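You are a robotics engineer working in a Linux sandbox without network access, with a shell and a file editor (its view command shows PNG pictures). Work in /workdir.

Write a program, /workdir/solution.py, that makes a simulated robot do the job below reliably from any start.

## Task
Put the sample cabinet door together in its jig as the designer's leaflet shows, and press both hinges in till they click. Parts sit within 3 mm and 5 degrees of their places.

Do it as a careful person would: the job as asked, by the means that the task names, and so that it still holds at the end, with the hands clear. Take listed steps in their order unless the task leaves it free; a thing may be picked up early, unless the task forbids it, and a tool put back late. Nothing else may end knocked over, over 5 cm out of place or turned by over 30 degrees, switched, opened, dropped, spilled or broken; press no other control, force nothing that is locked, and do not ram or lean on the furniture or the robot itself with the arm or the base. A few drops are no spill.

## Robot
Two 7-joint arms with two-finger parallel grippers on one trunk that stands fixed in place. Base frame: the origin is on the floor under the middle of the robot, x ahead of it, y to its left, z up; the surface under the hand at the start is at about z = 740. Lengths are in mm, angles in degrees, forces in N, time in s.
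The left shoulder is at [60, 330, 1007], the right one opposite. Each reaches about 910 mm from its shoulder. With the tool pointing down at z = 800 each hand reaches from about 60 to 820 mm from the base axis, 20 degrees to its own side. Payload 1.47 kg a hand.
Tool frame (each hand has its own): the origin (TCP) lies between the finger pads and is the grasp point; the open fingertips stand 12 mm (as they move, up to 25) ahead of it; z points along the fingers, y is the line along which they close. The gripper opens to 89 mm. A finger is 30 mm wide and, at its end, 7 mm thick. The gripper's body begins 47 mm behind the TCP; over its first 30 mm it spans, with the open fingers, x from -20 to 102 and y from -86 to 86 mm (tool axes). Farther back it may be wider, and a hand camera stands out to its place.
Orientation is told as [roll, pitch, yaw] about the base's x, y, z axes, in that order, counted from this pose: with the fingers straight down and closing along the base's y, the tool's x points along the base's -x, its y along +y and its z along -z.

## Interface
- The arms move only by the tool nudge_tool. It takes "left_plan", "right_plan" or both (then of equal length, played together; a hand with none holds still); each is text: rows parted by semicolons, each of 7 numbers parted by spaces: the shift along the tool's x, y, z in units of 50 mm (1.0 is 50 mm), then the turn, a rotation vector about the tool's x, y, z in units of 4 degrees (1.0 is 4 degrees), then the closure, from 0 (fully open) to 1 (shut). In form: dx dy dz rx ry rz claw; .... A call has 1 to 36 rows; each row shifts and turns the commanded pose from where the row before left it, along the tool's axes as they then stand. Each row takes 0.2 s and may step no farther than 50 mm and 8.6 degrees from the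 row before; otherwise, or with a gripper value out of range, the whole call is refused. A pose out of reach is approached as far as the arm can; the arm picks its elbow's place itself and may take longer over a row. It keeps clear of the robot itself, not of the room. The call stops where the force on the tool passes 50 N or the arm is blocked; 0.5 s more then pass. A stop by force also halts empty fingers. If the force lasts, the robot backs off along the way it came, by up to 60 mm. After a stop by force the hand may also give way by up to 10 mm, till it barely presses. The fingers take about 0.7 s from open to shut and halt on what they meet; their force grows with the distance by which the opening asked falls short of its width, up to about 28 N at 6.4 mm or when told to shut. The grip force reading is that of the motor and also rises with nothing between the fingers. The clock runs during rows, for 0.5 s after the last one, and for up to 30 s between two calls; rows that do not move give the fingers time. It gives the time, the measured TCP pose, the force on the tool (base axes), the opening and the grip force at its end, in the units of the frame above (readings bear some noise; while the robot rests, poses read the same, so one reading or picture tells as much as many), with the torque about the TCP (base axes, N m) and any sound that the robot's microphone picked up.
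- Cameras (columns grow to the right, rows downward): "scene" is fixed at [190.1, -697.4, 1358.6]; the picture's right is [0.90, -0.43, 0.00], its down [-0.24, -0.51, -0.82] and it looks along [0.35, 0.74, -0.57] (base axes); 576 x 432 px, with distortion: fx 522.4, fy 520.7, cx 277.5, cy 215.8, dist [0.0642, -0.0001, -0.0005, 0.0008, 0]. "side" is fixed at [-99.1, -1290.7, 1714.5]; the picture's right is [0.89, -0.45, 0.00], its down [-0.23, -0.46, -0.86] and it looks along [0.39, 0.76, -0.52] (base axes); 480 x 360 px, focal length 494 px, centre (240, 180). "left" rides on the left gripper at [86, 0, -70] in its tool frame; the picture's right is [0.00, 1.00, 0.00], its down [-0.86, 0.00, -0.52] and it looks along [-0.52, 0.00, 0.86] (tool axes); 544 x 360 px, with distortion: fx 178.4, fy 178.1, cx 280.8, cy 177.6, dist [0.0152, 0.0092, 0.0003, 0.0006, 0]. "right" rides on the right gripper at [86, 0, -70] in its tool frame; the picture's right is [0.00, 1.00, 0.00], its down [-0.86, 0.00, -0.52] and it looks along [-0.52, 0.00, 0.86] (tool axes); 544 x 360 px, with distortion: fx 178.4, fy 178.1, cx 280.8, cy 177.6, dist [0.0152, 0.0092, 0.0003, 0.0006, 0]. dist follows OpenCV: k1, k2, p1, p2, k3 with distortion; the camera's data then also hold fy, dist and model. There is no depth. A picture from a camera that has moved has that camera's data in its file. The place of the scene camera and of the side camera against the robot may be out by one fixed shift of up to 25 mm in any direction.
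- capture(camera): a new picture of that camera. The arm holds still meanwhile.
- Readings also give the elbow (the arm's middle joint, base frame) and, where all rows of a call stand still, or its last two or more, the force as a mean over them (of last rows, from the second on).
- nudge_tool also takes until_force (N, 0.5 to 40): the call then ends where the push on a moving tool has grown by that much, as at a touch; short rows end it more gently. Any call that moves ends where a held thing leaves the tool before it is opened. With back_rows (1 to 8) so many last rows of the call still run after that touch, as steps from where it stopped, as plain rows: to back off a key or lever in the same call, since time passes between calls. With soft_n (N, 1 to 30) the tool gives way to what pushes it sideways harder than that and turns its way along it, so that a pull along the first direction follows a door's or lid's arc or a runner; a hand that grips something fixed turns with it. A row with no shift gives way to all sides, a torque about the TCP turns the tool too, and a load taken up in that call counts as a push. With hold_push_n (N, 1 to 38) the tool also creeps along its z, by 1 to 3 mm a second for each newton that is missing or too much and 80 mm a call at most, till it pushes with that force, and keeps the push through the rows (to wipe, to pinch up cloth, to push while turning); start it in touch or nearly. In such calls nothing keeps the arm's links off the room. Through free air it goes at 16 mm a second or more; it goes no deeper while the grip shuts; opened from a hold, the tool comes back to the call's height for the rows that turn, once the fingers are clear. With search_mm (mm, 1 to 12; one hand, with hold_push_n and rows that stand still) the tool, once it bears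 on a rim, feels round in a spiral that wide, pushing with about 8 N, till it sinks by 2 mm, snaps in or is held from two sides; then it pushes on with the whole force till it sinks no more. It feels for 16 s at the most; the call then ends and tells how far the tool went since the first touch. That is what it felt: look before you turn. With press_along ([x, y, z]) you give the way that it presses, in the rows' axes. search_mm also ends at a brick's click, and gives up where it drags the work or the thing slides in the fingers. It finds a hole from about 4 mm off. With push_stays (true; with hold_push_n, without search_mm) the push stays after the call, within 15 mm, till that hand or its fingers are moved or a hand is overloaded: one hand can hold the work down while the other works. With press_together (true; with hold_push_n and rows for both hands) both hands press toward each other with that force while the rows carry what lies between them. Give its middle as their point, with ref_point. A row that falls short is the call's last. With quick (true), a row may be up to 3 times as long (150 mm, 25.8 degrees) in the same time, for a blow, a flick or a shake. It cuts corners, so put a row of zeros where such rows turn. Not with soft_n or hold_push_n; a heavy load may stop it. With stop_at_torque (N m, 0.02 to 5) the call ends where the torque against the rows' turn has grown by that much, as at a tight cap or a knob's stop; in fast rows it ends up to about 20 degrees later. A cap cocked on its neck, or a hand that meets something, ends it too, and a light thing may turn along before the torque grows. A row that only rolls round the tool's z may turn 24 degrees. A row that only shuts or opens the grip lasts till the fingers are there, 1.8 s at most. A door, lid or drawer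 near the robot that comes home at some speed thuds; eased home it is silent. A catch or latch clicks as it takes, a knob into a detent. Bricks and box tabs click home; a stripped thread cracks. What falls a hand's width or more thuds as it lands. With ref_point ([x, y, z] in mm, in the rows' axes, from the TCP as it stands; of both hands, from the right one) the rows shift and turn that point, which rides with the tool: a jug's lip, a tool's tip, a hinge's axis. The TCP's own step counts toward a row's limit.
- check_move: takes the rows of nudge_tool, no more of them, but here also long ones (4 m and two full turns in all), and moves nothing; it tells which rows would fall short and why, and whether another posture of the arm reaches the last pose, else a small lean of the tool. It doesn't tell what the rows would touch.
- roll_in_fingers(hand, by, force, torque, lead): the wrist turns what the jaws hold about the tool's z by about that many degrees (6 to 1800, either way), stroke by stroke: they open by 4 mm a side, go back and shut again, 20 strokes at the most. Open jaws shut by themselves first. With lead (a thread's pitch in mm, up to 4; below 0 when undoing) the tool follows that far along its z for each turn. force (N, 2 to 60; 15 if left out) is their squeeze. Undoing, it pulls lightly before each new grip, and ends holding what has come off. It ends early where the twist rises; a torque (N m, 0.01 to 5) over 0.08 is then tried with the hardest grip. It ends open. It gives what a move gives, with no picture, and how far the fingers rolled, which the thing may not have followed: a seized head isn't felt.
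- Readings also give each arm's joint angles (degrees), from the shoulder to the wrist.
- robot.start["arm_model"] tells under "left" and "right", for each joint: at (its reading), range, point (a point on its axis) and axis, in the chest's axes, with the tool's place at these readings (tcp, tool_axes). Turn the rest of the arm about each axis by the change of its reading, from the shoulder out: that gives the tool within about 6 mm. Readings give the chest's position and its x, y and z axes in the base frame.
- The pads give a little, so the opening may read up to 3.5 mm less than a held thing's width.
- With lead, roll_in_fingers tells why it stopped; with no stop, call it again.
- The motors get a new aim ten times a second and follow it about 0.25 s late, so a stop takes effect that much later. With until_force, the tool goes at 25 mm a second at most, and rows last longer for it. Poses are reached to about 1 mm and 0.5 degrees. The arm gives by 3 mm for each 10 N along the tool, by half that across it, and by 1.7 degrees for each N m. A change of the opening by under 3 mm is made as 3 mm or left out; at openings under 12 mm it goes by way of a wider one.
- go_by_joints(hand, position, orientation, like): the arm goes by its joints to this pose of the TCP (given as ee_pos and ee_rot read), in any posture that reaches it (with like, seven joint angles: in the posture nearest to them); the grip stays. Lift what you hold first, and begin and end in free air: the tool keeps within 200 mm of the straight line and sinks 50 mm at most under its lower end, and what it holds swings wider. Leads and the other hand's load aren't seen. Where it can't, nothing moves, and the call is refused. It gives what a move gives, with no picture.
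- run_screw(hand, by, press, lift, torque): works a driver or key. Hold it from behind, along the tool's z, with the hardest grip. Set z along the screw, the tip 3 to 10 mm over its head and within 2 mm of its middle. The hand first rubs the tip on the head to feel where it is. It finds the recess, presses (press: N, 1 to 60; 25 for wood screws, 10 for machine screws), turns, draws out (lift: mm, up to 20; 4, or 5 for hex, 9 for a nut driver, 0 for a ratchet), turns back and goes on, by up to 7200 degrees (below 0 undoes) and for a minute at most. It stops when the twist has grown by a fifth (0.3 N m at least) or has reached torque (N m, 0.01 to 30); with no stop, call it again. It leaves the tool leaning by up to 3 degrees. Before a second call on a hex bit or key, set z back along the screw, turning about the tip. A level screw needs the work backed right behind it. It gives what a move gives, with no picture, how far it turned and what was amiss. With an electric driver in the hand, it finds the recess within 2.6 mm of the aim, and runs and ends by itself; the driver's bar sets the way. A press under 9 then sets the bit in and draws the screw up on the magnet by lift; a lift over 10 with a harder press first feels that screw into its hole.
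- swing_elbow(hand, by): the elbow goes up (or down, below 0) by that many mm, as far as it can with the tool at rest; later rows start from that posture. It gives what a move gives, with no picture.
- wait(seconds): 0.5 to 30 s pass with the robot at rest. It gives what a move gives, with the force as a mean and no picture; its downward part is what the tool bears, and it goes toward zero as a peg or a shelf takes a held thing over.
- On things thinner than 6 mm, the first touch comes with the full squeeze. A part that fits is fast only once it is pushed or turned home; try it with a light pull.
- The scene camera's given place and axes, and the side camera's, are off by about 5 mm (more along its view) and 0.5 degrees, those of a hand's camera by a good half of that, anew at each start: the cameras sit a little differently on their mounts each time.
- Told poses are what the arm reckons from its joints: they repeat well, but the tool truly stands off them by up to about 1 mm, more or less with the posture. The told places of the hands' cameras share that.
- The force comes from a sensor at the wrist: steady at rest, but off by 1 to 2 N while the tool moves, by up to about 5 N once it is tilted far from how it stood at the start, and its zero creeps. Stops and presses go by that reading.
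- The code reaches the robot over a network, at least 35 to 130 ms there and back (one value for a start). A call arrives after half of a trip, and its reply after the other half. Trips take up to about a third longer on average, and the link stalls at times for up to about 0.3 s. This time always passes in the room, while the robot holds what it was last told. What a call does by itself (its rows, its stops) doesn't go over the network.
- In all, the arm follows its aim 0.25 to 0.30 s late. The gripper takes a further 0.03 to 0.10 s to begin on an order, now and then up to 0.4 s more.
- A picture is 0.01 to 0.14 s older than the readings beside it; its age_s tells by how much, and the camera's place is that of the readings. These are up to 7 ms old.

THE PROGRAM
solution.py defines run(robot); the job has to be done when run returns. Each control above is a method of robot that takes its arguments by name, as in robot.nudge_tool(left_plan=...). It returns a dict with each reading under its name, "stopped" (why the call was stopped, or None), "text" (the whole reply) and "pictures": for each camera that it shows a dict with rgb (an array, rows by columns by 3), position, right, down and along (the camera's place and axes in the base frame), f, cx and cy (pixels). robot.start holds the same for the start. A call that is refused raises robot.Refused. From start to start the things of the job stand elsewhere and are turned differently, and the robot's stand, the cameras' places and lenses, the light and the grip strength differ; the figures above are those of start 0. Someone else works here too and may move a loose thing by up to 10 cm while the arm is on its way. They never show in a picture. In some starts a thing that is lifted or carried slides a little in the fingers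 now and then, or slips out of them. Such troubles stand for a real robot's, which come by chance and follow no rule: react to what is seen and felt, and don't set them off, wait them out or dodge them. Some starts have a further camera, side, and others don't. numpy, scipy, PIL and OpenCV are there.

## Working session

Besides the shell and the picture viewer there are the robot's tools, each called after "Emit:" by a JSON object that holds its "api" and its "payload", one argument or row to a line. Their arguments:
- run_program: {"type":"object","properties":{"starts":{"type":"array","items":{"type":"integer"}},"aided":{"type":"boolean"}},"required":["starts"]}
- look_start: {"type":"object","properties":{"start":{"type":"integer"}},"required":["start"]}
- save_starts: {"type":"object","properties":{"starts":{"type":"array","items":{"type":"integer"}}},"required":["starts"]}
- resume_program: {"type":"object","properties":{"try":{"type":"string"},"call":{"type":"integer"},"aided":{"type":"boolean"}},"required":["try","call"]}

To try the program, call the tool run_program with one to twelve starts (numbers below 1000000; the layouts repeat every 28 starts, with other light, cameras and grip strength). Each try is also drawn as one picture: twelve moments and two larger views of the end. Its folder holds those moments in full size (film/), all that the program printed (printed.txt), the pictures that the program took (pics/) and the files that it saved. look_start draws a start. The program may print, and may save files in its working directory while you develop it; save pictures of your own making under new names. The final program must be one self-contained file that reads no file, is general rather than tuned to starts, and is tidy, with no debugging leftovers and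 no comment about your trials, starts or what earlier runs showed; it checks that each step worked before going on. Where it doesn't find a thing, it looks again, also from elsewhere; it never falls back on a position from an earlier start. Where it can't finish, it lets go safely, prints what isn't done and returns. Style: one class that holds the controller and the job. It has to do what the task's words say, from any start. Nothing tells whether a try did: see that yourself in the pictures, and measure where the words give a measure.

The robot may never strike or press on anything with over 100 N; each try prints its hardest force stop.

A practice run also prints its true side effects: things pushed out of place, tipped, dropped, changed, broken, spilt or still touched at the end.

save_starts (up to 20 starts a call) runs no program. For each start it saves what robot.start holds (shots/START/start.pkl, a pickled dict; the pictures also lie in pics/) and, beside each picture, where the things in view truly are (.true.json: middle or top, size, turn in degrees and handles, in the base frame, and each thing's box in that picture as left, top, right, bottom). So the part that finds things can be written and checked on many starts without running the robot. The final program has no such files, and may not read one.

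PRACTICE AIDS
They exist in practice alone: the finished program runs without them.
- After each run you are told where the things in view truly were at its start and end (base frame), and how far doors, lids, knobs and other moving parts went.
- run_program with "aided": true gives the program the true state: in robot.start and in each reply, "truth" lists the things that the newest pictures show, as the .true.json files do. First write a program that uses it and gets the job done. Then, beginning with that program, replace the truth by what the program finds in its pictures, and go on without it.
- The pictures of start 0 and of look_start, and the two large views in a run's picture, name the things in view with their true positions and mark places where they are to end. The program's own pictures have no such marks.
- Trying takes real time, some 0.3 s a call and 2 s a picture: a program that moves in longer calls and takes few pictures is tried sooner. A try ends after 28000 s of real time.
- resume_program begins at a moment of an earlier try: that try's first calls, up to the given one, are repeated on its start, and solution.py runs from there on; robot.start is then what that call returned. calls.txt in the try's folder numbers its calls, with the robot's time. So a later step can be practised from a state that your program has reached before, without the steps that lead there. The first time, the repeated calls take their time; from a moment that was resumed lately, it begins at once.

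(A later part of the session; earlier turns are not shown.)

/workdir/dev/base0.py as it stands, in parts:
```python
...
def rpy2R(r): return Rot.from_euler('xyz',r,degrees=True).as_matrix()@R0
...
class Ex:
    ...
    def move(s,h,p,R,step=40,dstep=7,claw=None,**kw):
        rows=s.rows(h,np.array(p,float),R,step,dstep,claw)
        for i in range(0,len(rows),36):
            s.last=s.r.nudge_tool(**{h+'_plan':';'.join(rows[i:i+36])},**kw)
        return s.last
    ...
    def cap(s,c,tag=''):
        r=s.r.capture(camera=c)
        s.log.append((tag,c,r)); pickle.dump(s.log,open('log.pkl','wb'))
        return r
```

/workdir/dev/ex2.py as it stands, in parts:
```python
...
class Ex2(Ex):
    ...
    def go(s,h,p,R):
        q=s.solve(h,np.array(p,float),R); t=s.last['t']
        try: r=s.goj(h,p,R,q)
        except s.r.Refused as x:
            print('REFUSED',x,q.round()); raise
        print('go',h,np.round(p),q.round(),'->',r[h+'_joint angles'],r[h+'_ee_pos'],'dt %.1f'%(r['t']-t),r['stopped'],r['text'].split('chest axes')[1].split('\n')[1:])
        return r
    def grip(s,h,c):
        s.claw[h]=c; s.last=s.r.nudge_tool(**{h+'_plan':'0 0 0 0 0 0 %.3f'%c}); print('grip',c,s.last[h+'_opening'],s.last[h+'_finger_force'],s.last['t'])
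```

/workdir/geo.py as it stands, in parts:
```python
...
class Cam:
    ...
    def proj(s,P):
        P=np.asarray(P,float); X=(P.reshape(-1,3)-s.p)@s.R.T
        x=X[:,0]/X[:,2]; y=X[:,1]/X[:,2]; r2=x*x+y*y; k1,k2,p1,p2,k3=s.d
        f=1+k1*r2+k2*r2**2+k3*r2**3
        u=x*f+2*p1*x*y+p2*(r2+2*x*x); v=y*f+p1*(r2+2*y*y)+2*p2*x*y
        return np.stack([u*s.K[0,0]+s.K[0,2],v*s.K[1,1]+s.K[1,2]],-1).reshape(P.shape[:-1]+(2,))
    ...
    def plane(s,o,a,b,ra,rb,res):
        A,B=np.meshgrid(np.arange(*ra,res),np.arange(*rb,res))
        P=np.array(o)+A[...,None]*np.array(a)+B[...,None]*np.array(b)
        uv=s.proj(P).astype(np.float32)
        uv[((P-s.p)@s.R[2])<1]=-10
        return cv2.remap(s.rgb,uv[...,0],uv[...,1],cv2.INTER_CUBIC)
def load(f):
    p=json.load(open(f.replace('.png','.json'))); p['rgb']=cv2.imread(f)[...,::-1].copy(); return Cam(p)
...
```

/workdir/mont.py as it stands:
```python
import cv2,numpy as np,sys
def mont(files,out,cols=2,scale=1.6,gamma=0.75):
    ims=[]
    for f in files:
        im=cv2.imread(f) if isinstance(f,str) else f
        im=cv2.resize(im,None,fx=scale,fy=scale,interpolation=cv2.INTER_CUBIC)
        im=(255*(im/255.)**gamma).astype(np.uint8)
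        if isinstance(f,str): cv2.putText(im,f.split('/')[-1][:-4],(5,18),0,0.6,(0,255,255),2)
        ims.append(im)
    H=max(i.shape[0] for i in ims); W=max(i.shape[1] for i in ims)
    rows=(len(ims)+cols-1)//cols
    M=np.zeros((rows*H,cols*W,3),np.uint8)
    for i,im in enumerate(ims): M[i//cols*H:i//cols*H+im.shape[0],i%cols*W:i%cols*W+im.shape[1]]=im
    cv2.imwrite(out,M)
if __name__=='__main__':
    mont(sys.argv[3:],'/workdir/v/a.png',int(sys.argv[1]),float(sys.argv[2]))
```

Emit:
{"api": "run_program", "payload": {
  "starts": [20],
  "aided": true
}}

```text
start 20: the program crashed; ended at 22 s after 14 calls; force stops 0; side effects: none; picture: runs/005_start20/film.png
truly, at the start (base frame, mm): end rail middle [696.0, -110.0, 760.0], turned 152.0 degrees; middle rail middle [437.0, -188.0, 758.0], turned 175.0 degrees; end rail middle [724.0, -24.0, 760.0], turned -89.0 degrees; beadboard slat middle [485.0, 330.0, 769.0], turned -90.0 degrees; beadboard slat middle [593.0, 330.0, 769.0], turned -90.0 degrees; beadboard slat middle [755.0, 330.0, 769.0], turned -90.0 degrees; beadboard slat middle [539.0, 330.0, 769.0], turned -90.0 degrees; beadboard slat middle [647.0, 330.0, 769.0], turned -90.0 degrees; beadboard slat middle [701.0, 330.0, 769.0], turned -90.0 degrees; hinge stile middle [495.0, 20.0, 771.0], turned -89.0 degrees; barrel hinge middle [543.0, -173.0, 756.0], turned 109.0 degrees; barrel hinge middle [675.0, -348.0, 756.0], turned 21.0 degrees; knob stile middle [600.0, 20.0, 771.0], turned -90.0 degrees; door kit board middle [625.0, 20.0, 756.0], turned -90.0 degrees
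truly, at the end (base frame, mm): end rail middle [698.0, -113.0, 760.0], turned 146.0 degrees; middle rail middle [437.0, -188.0, 758.0], turned 175.0 degrees; end rail middle [728.0, -29.0, 760.0], turned -81.0 degrees; beadboard slat middle [485.0, 330.0, 769.0], turned -90.0 degrees; beadboard slat middle [593.0, 330.0, 769.0], turned -90.0 degrees; beadboard slat middle [755.0, 330.0, 769.0], turned -90.0 degrees; beadboard slat middle [539.0, 330.0, 769.0], turned -90.0 degrees; beadboard slat middle [647.0, 330.0, 769.0], turned -90.0 degrees; beadboard slat middle [701.0, 330.0, 769.0], turned -90.0 degrees; hinge stile middle [495.0, 20.0, 771.0], turned -89.0 degrees; barrel hinge middle [543.0, -173.0, 756.0], turned 109.0 degrees; barrel hinge middle [675.0, -348.0, 756.0], turned 21.0 degrees; knob stile middle [600.0, 20.0, 771.0], turned -90.0 degrees; door kit board middle [625.0, 20.0, 756.0], turned -90.0 degrees; door leaflet middle [957.0, 36.0, 873.0], turned -90.0 degrees
go right [ 720. -348.  839.] [ 20.  52. -35.  69.  28.  69. 165.] -> [19.6, 51.8, -35.0, 68.9, 28.8, 69.1, 164.7] [719.4, -348.0, 838.9] dt 6.9 None []
grip 0.3 62.0 0.0 10.5
go right [660. -24. 869.] [ 27.  31.   1. 101. -35.  25.  56.] -> [29.0, 30.8, -0.4, 101.1, -32.8, 24.8, 54.7] [660.0, -24.3, 868.8] dt 3.0 None []
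stopped in row 5 (right hand): the force on the tool changed by as much as was asked; the commanded pose now lies on the row's line, as far along as the tool got [700.7, -24.0, 796.4]
grip 1 0.0 22.6 18.3
go right [536. -60. 919.] [ 33.   5.  -1. 128. -38.  25.  63.] -> [33.8, 5.1, -1.8, 128.3, -38.5, 25.2, 64.0] [535.9, -60.4, 918.9] dt 1.6 None []
REFUSED it found no way there; nothing moved [  10.   47.   -1.  107.  113.  114. -152.]
Traceback (most recent call last):
  File "solution.py", line 109, in run
    p,Rl=lookat(C+[0,170,0],C+[0,0,0],[0,0,-1]); e.go('left',p+[0,0,100],Rl); e.move('left',p,Rl); e.cap('left','side1')
                                                 ~~~~^^^^^^^^^^^^^^^^^^^^^^^
  File "solution.py", line 83, in go
    try: r=s.goj(h,p,R,q)
           ~~~~~^^^^^^^^^
  File "solution.py", line 29, in goj
    s.last=s.r.go_by_joints(hand=h,position=[float(x) for x in p],orientation=[float(x) for x in R2rpy(R)],**kw)
           ~~~~~~~~~~~~~~~~^^^^^^^^^^^^^^^^^^^^^^^^^^^^^^^^^^^^^^^^^^^^^^^^^^^^^^^^^^^^^^^^^^^^^^^^^^^^^^^^^^^^^
Refused: it found no way there; nothing moved
```

```bash
cd /workdir; cat dev/base0.py dev/kin0.py dev/ex2.py > solution.py; cat >> solution.py <<'E'
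def run(robot):
    e=Ex2(robot)
    Rx=lambda a:Rot.from_euler('x',a,degrees=True).as_matrix()
    Ry=lambda a:Rot.from_euler('y',a,degrees=True).as_matrix()
    Rz=lambda a:Rot.from_euler('z',a,degrees=True).as_matrix()
    e.grip('right',.2)
    R=rpy2R([0,0,144]); P=np.array([453,-358,775.])
    e.go('right',P+[0,0,100],R)
    e.move('right',P+[0,0,40],R); e.cap('right','pre')
    r=e.move('right',P,R,step=10,until_force=5); print(r['stopped'],r['right_ee_pos'])
    e.grip('right',1)
    e.move('right',P+[0,0,150],R); e.cap('right','held')
    e.move('left',[450,200,1100],rpy2R([0,0,0]))
    e.go('left',[450,200,1100],rpy2R([0,0,-90]))
    C=np.array([450,0,900.])
    Rh=Rx(80)@rpy2R([0,0,90])
    e.go('right',C+[0,-100,50],Rx(40)@rpy2R([0,0,90]))
    e.go('right',C,Rh)
    e.move('left',C+[0,-10,100],rpy2R([0,0,-90]))
    e.cap('left'); e.cap('scene'); e.cap('side')
    for a in (45,90,135,180):
        e.move('right',C,Rh@Rz(a)); e.cap('left'); print(e.last['right_joint angles'])
    e.cap('scene'); e.cap('side')
    e.move('right',C,Rh@Rz(90))
    e.move('left',C+[0,110,100],rpy2R([0,0,-90]))
    e.move('left',C+[0,70,-10],Rx(-30)@rpy2R([0,0,-90])); e.cap('left'); e.cap('scene'); e.cap('right')
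    print(e.last['text'])
E
```

```text
(no output)
```

Emit:
{"api": "run_program", "payload": {
  "starts": [24],
  "aided": true
}}

```text
start 24: the program ran to its end; ended at 41 s after 32 calls; force stops 0; side effects: sd rail is still touched; picture: runs/006_start24/film.png
truly, at the start (base frame, mm): end rail middle [453.0, -358.0, 760.0], turned 54.0 degrees; middle rail middle [726.0, -127.0, 760.0], turned 179.0 degrees; end rail middle [775.0, -273.0, 760.0], turned 1.0 degrees; beadboard slat middle [485.0, 330.0, 769.0], turned -90.0 degrees; beadboard slat middle [593.0, 330.0, 769.0], turned -90.0 degrees; beadboard slat middle [755.0, 330.0, 769.0], turned -90.0 degrees; beadboard slat middle [539.0, 330.0, 769.0], turned -90.0 degrees; beadboard slat middle [647.0, 330.0, 769.0], turned -90.0 degrees; beadboard slat middle [701.0, 330.0, 769.0], turned -90.0 degrees; hinge stile middle [482.0, 1.0, 771.0], turned 96.0 degrees; barrel hinge middle [475.0, -283.0, 756.0], turned 63.0 degrees; barrel hinge middle [709.0, -13.0, 756.0], turned -34.0 degrees; knob stile middle [600.0, 20.0, 771.0], turned -90.0 degrees; door kit board middle [625.0, 20.0, 756.0], turned -90.0 degrees
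truly, at the end (base frame, mm): end rail middle [450.0, 15.0, 898.0], turned -90.0 degrees; middle rail middle [726.0, -127.0, 760.0], turned 179.0 degrees; end rail middle [775.0, -273.0, 760.0], turned 1.0 degrees; beadboard slat middle [485.0, 330.0, 769.0], turned -90.0 degrees; beadboard slat middle [593.0, 330.0, 769.0], turned -90.0 degrees; beadboard slat middle [755.0, 330.0, 769.0], turned -90.0 degrees; beadboard slat middle [539.0, 330.0, 769.0], turned -90.0 degrees; beadboard slat middle [647.0, 330.0, 769.0], turned -90.0 degrees; beadboard slat middle [701.0, 330.0, 769.0], turned -90.0 degrees; hinge stile middle [482.0, 1.0, 771.0], turned 96.0 degrees; barrel hinge middle [475.0, -283.0, 756.0], turned 63.0 degrees; barrel hinge middle [709.0, -13.0, 756.0], turned -34.0 degrees; knob stile middle [600.0, 20.0, 771.0], turned -90.0 degrees; door kit board middle [625.0, 20.0, 756.0], turned -90.0 degrees
grip 0.2 70.8 0.1 1.0
go right [ 453. -358.  875.] [ -2.  -7.  -2. 141.  -0.  46.  32.] -> [-1.3, -6.7, -2.8, 140.6, -0.2, 46.1, 31.9] [453.2, -358.1, 875.2] dt 4.3 None []
None [452.9, -358.0, 774.7]
grip 1 44.8 28.1 10.3
go left [ 450  200 1100] [ 17. -13.   1. 109.   0.  84. 108.] -> [15.4, -12.7, 2.7, 108.6, 0.5, 84.0, 107.8] [450.3, 199.6, 1099.4] dt 6.7 None []
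go right [ 450. -100.  950.] [ 16.  -8.  -0. 136.  51.  52.  73.] -> [15.1, -7.8, 0.5, 135.9, 51.2, 52.5, 73.0] [450.0, -99.9, 950.1] dt 2.0 None []
go right [450.   0. 900.] [ 17.  17.  -1. 135.  99.  74.  29.] -> [14.6, 16.7, 1.1, 134.8, 99.1, 73.4, 28.5] [449.7, -0.1, 900.1] dt 1.7 None []
[13.2, 17.1, 2.3, 134.5, 98.5, 73.6, 73.3]
[14.6, 16.7, 1.0, 134.4, 98.4, 73.4, 119.1]
[13.2, 16.9, 2.4, 134.6, 98.6, 73.3, 163.2]
[-32.6, 26.0, 51.1, 134.3, 89.9, 56.5, 175.5]
t: 40.7
left_ee_pos: [450.4, 70.4, 889.8]
left_ee_rot: [0.3, -30.0, -90.5]
left_wrist_force: [0.0, 0.4, 0.2]
left_moment: [-0.05, 0.0, 0.0]
left_opening: 88.8
left_finger_force: 0.0
left_joint angles: [19.3, 0.0, 5.7, 135.6, 44.9, 39.9, 80.5]
left_elbow: [108.1, 308.0, 1299.9]
right_ee_pos: [449.5, 0.1, 900.8]
right_ee_rot: [79.8, 0.0, -0.1]
right_wrist_force: [0.7, 1.3, -1.5]
right_moment: [0.08, 0.04, 0.1]
right_opening: 44.8
right_finger_force: 27.9
right_joint angles: [-31.5, 24.9, 50.1, 134.4, 90.5, 57.0, 117.7]
right_elbow: [212.0, -376.0, 1259.0]
left joints allow a turn about the tool's z of: [250.0, -90.0]
chest position: [-0.0, -0.1, 1006.9]
chest axes: [[1.0, 0.0, 0.0], [0.0, 1.0, 0.0], [0.0, 0.0, 1.0]]
```

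```bash
cd /workdir/runs/006_start24/pics; ls *.png | tr '\n' ' '; F=($(ls 0[0-9][0-9]_left.png | tail -n +2)); python3 /workdir/mont.py 2 1.6 ${F[0]} ${F[1]} ${F[2]} ${F[5]} $(ls *_right.png | sed -n 3p) $(ls *_scene.png | tail -1)
```

```text
000_left.png 000_right.png 000_scene.png 000_side.png 005_right.png 010_right.png 018_left.png 019_scene.png 020_side.png 022_left.png 024_left.png 027_left.png 029_left.png 030_scene.png 031_side.png 036_left.png 037_scene.png 038_right.png 
```

View /workdir/v/a.png

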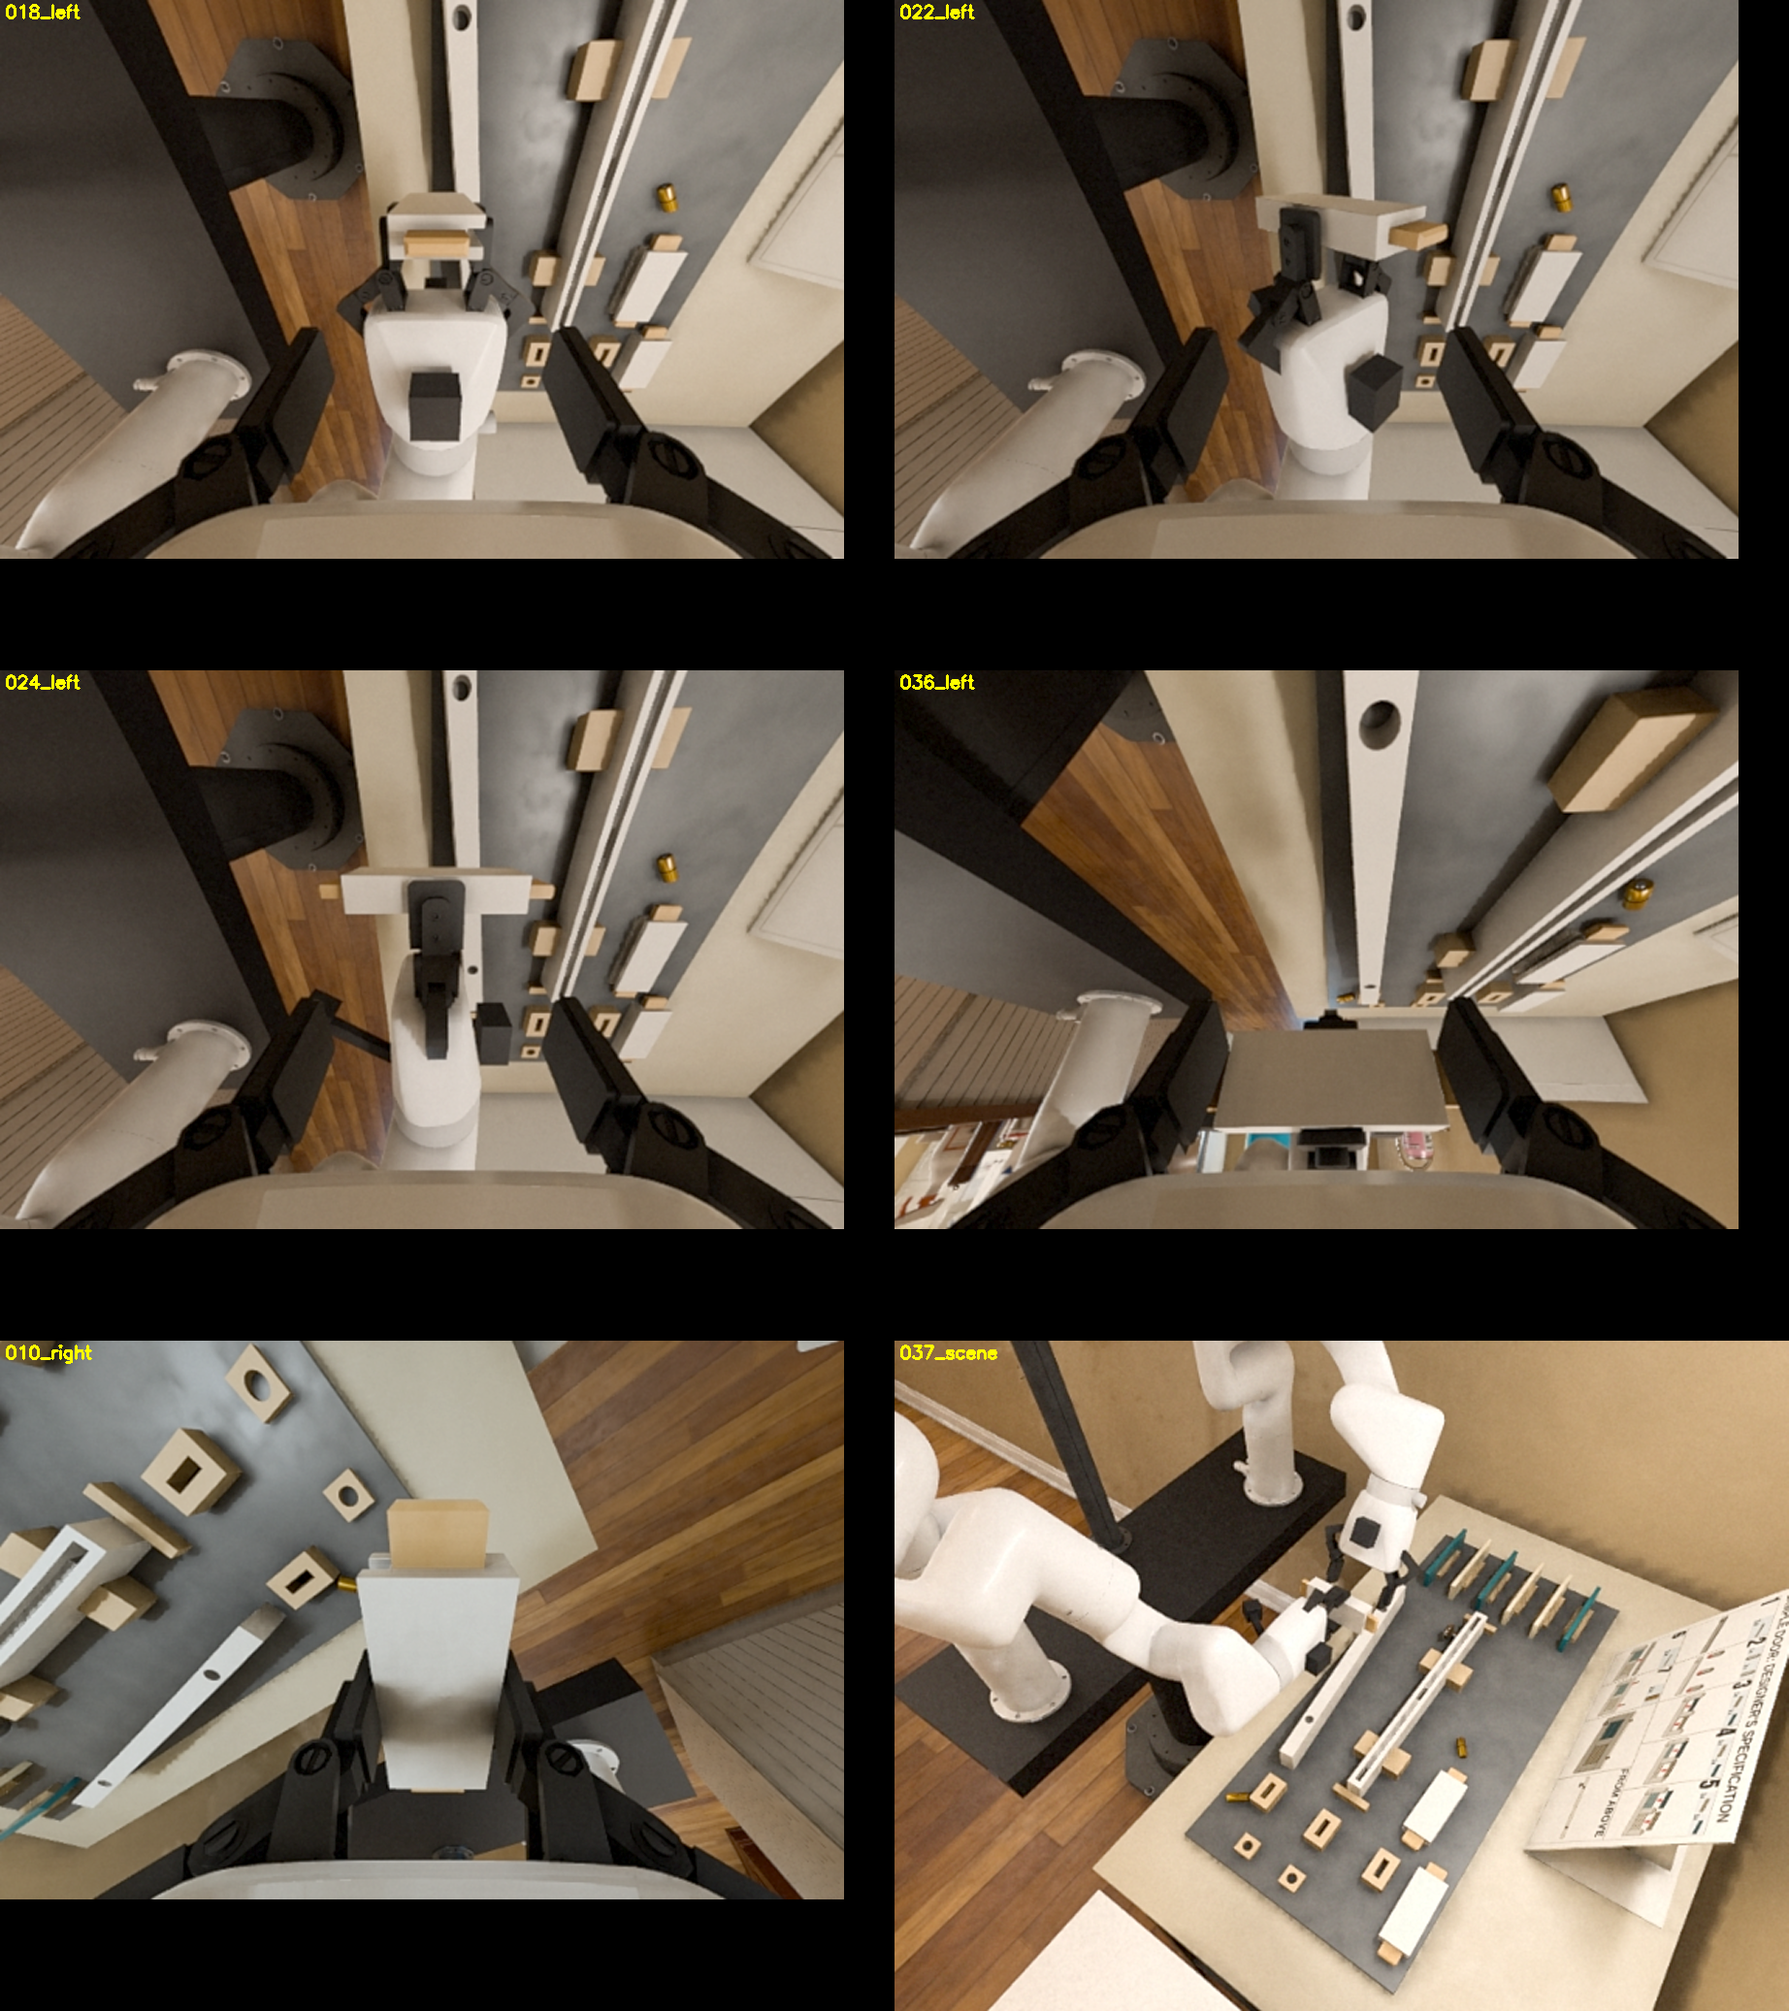

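```bash
cd /workdir; cat > meas.py <<'E'
from geo import *
def rect(cam,o,a,b,ra,rb,res=0.125,tick=5,gamma=.8):
    im=cam.plane(o,a,b,ra,rb,res)[...,::-1].copy()
    im=(255*(im/255.)**gamma).astype(np.uint8)
    im=cv2.copyMakeBorder(im,22,4,34,4,cv2.BORDER_CONSTANT,value=0)
    for x in range(int(np.ceil(ra[0])),int(ra[1])):
        u=34+int(round((x-ra[0])/res)); cv2.line(im,(u,22),(u,22+(9 if x%tick==0 else 4)),(0,0,255),1)
        if x%(2*tick)==0: cv2.putText(im,str(x),(u-10,15),0,.45,(0,255,255),1)
    for y in range(int(np.ceil(rb[0])),int(rb[1])):
        u=22+int(round((y-rb[0])/res)); cv2.line(im,(34,u),(34+(9 if y%tick==0 else 4),u),(0,0,255),1)
        if y%(2*tick)==0: cv2.putText(im,str(y),(0,u+5),0,.45,(0,255,255),1)
    return im
def edges(cam,p0,d,rng,along=None,w=0,thr=6):
    t=np.arange(*rng,.05); ws=np.linspace(-w,w,9) if w else [0]
    P=np.array([np.array(p0)+t[:,None]*np.array(d)+(x*np.array(along) if w else 0) for x in ws])
    uv=cam.proj(P).astype(np.float32); g=cv2.remap(cam.rgb.astype(np.float32),uv[...,0],uv[...,1],cv2.INTER_CUBIC).mean(0)
    from scipy.ndimage import gaussian_filter1d as G
    s=np.linalg.norm(G(g,6,axis=0,order=1),axis=1)/.05
    return [(round(t[i],2),int(s[i])) for i in range(1,len(t)-1) if s[i]>s[i-1] and s[i]>=s[i+1] and s[i]>thr]
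E
cat > t1.py <<'E'
exec(open('dev/base0.py').read())
from meas import *
from mont import mont
np.set_printoptions(suppress=True,precision=2,legacy='1.25')
D='runs/006_start24/pics/'
c=load(D+'010_right.png')
# rail frame from tool frame
CAMP=np.array([86.,0,-70])
R=rpy2R([0,0,144]); P=np.array([453,-358,925.]); print(R.T@(c.p-P),c.R@R)
C=P+R@[0,0,14.7]
ims=[rect(c,C-11*R[:,2],R[:,1],-R[:,0],(-35,35),(-80,-30)),rect(c,C-4*R[:,2],R[:,1],-R[:,0],(-35,35),(-80,-30))]
print('face w',edges(c,C-11*R[:,2]+40*R[:,0],R[:,1],(-30,30),R[:,0],5))
print('face l',edges(c,C-11*R[:,2],R[:,0],(-70,70),R[:,1],5))
print('tenon w',edges(c,C-4*R[:,2]+62*R[:,0],R[:,1],(-30,30),R[:,0],1))
print('tenon l',edges(c,C-4*R[:,2],R[:,0],(50,80),R[:,1],5))
Rx=lambda a:Rot.from_euler('x',a,degrees=True).as_matrix()
Rz=lambda a:Rot.from_euler('z',a,degrees=True).as_matrix()
Rh=Rx(80)@rpy2R([0,0,90]); C=np.array([450,0,900.])+Rh@[0,0,14.7]
c=load(D+'018_left.png')
ims.append(rect(c,C-53.5*Rh[:,0],Rh[:,1],Rh[:,2],(-35,35),(-25,25)))
ims.append(rect(c,C-71.5*Rh[:,0],Rh[:,1],Rh[:,2],(-35,35),(-25,25)))
c=load(D+'024_left.png'); R2=Rh@Rz(90); s=np.sign(R2[2,1])
print('side l',edges(c,C+s*22.5*R2[:,1]+7*R2[:,2],R2[:,0],(-80,80)))
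print('side tenon',edges(c,C+s*15*R2[:,1],R2[:,0],(-80,80)))
ims.append(rect(c,C+s*15*R2[:,1],R2[:,0],R2[:,2],(-100,-30),(-25,25)))
ims.append(rect(c,C+s*15*R2[:,1],R2[:,0],R2[:,2],(30,100),(-25,25)))
mont(ims,'v/a.png',3,1,1)
E
python3 t1.py
```

```text
[ 86.34  -0.43 -69.3 ] [[ 0.    1.   -0.  ]
 [-0.86  0.   -0.52]
 [-0.52  0.    0.86]]
face w [(-29.05, 13), (-27.5, 9), (-25.05, 13), (-22.9, 133), (-21.8, 8), (23.65, 169)]
face l [(-61.55, 7), (-60.3, 6), (-58.05, 98), (-55.0, 16), (-28.75, 6), (-27.95, 6), (-25.5, 8), (-22.35, 10), (-21.15, 9), (-19.9, 14), (-17.95, 7), (-17.2, 6), (3.25, 12), (5.3, 15), (7.8, 25), (10.2, 9), (12.4, 7), (14.25, 7), (54.15, 6), (55.3, 139), (58.4, 22), (59.9, 7), (62.0, 8), (64.45, 6), (65.95, 6)]
tenon w [(-13.85, 156), (-12.8, 19), (-10.35, 6), (14.25, 58), (24.7, 6), (29.15, 7)]
tenon l [(51.1, 6), (52.3, 133), (54.4, 10), (55.7, 21), (57.35, 6), (59.75, 7), (62.4, 6), (64.2, 7), (72.05, 28), (75.0, 50)]
side l [(-79.25, 6), (-77.35, 10), (-73.5, 47), (-69.6, 7), (-67.5, 137), (-65.4, 7), (-55.7, 10), (-54.4, 73), (-25.65, 6), (-22.55, 7), (-21.25, 8), (-17.2, 119), (-15.4, 6), (13.45, 6), (15.45, 62), (19.15, 61), (21.2, 8), (51.0, 9), (52.95, 127), (55.25, 40), (58.3, 8), (65.4, 69), (67.9, 7), (74.75, 8), (76.5, 9), (77.9, 13)]
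side tenon [(-79.5, 11), (-76.3, 42), (-70.9, 130), (-68.55, 8), (-65.95, 6), (-62.3, 6), (-56.8, 50), (-23.75, 7), (-22.6, 7), (-18.35, 119), (-12.2, 7), (-5.05, 11), (0.2, 7), (16.55, 57), (18.1, 6), (20.25, 61), (25.2, 9), (30.8, 6), (55.4, 101), (58.55, 39), (61.4, 7), (67.1, 7), (68.55, 66), (79.4, 6)]
```

View /workdir/v/a.png

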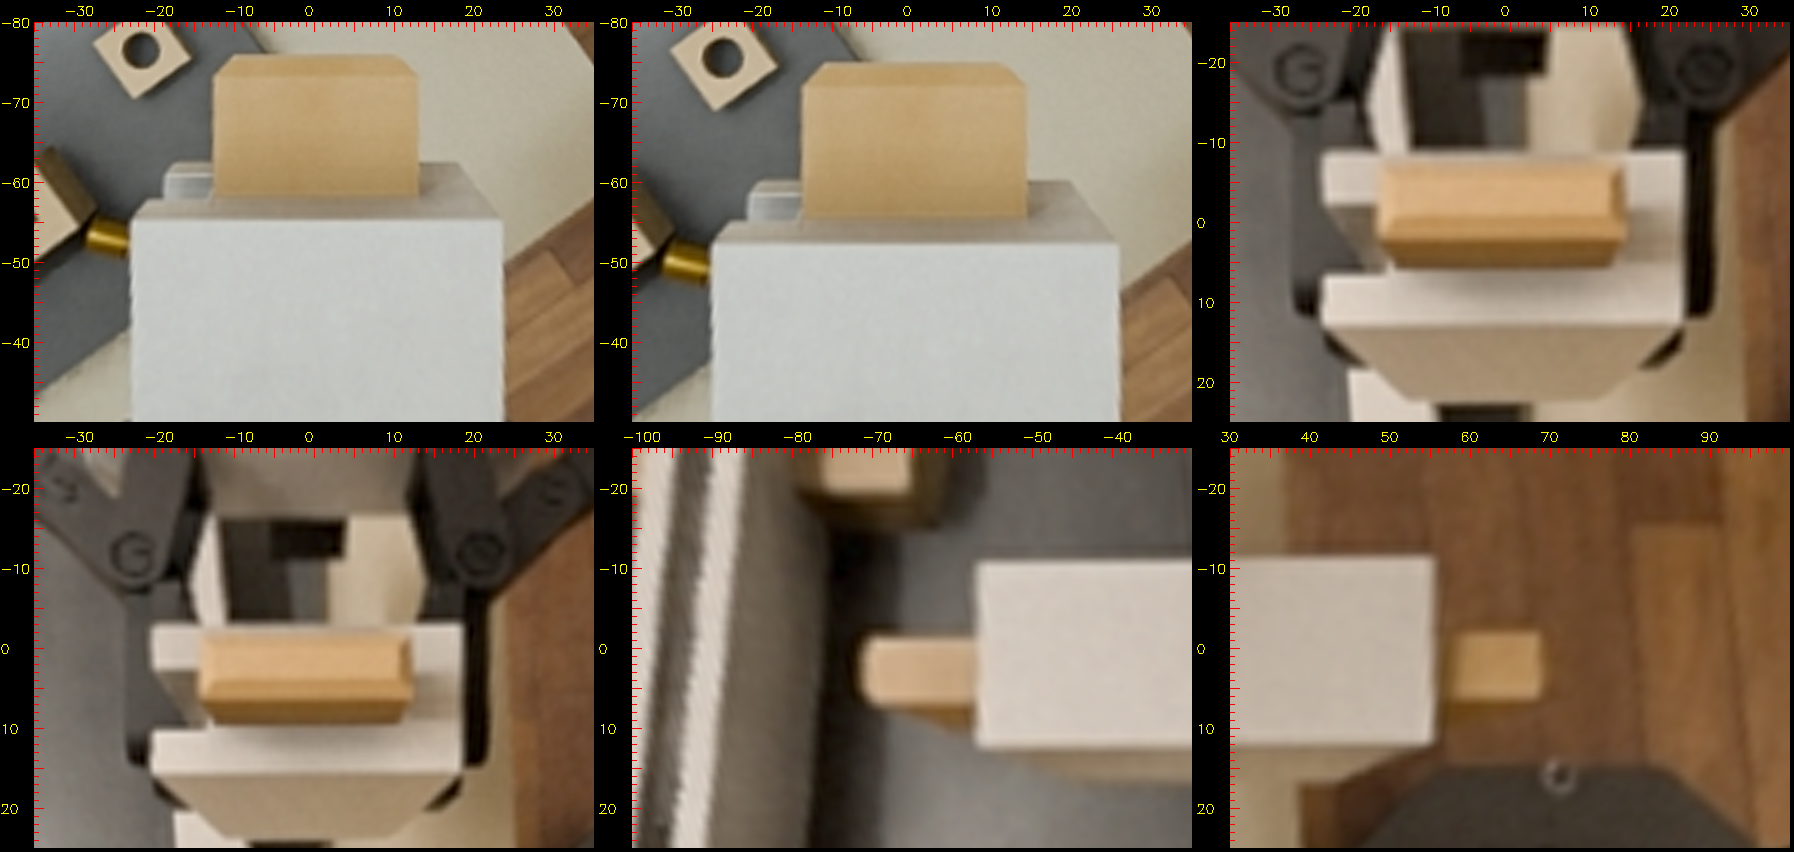

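```bash
cd /workdir; cat > t1.py <<'E'
exec(open('dev/base0.py').read())
from meas import *
from mont import mont
import glob
np.set_printoptions(suppress=True,precision=2,legacy='1.25')
D='runs/003_start0/pics/'; K=np.array([600,20,0.]); X,Y,Z=np.eye(3)
c=load(D+'004_left.png')
print('stile x',edges(c,K+[0,110,794],X,(-20,20),Y,5,20)); print('stile y',edges(c,K+[0,0,794],Y,(140,210),X,1,20))
ims=[rect(c,K+[0,0,794],Y,X,(60,215),(-45,35),.18)]
c=load(D+'007_left.png')
print('stile x',edges(c,K+[0,30,794],X,(-20,20),Y,5,20)); print('stile y',edges(c,K+[0,0,787],Y,(-30,30),X,1,10))
ims.append(rect(c,K+[0,0,787],Y,X,(-75,80),(-45,35),.18))
c=load(D+'011_left.png')
ims.append(rect(c,K+[-61,310,789],Y,X,(-80,75),(-40,40),.18))
print('slat x',edges(c,K+[-61,310,789],X,(-20,20),Y,5,20)); print('slat y',edges(c,K+[-61,310,789],Y,(-90,90),X,1,20))
c=load(D+'020_right.png')
ims.append(rect(c,[662,-266,756],Y,X,(-40,40),(-25,25),.1))
c=load(sorted(glob.glob('runs/005_start20/pics/*right.png'))[1])
ims.append(rect(c,[675,-348,756],Y,X,(-40,40),(-25,25),.1))
c=load(D+'024_right.png')
ims.append(rect(c,[662,-266,756],Y,X,(-40,40),(-25,25),.1))
mont(ims,'v/a.png',2,1,1)
E
python3 t1.py
```

```text
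stile x [(1.65, 42), (3.9, 147), (10.45, 119), (16.5, 21), (17.9, 32), (19.5, 104)]
stile y [(187.9, 82), (196.75, 117)]
stile x [(1.1, 99), (4.0, 87), (10.45, 126), (19.4, 110)]
stile y []
slat x [(-10.65, 55), (-5.1, 25), (-4.0, 141), (-2.35, 48), (2.65, 28), (4.1, 131), (9.4, 38)]
slat y [(-69.5, 157), (75.3, 66)]
```

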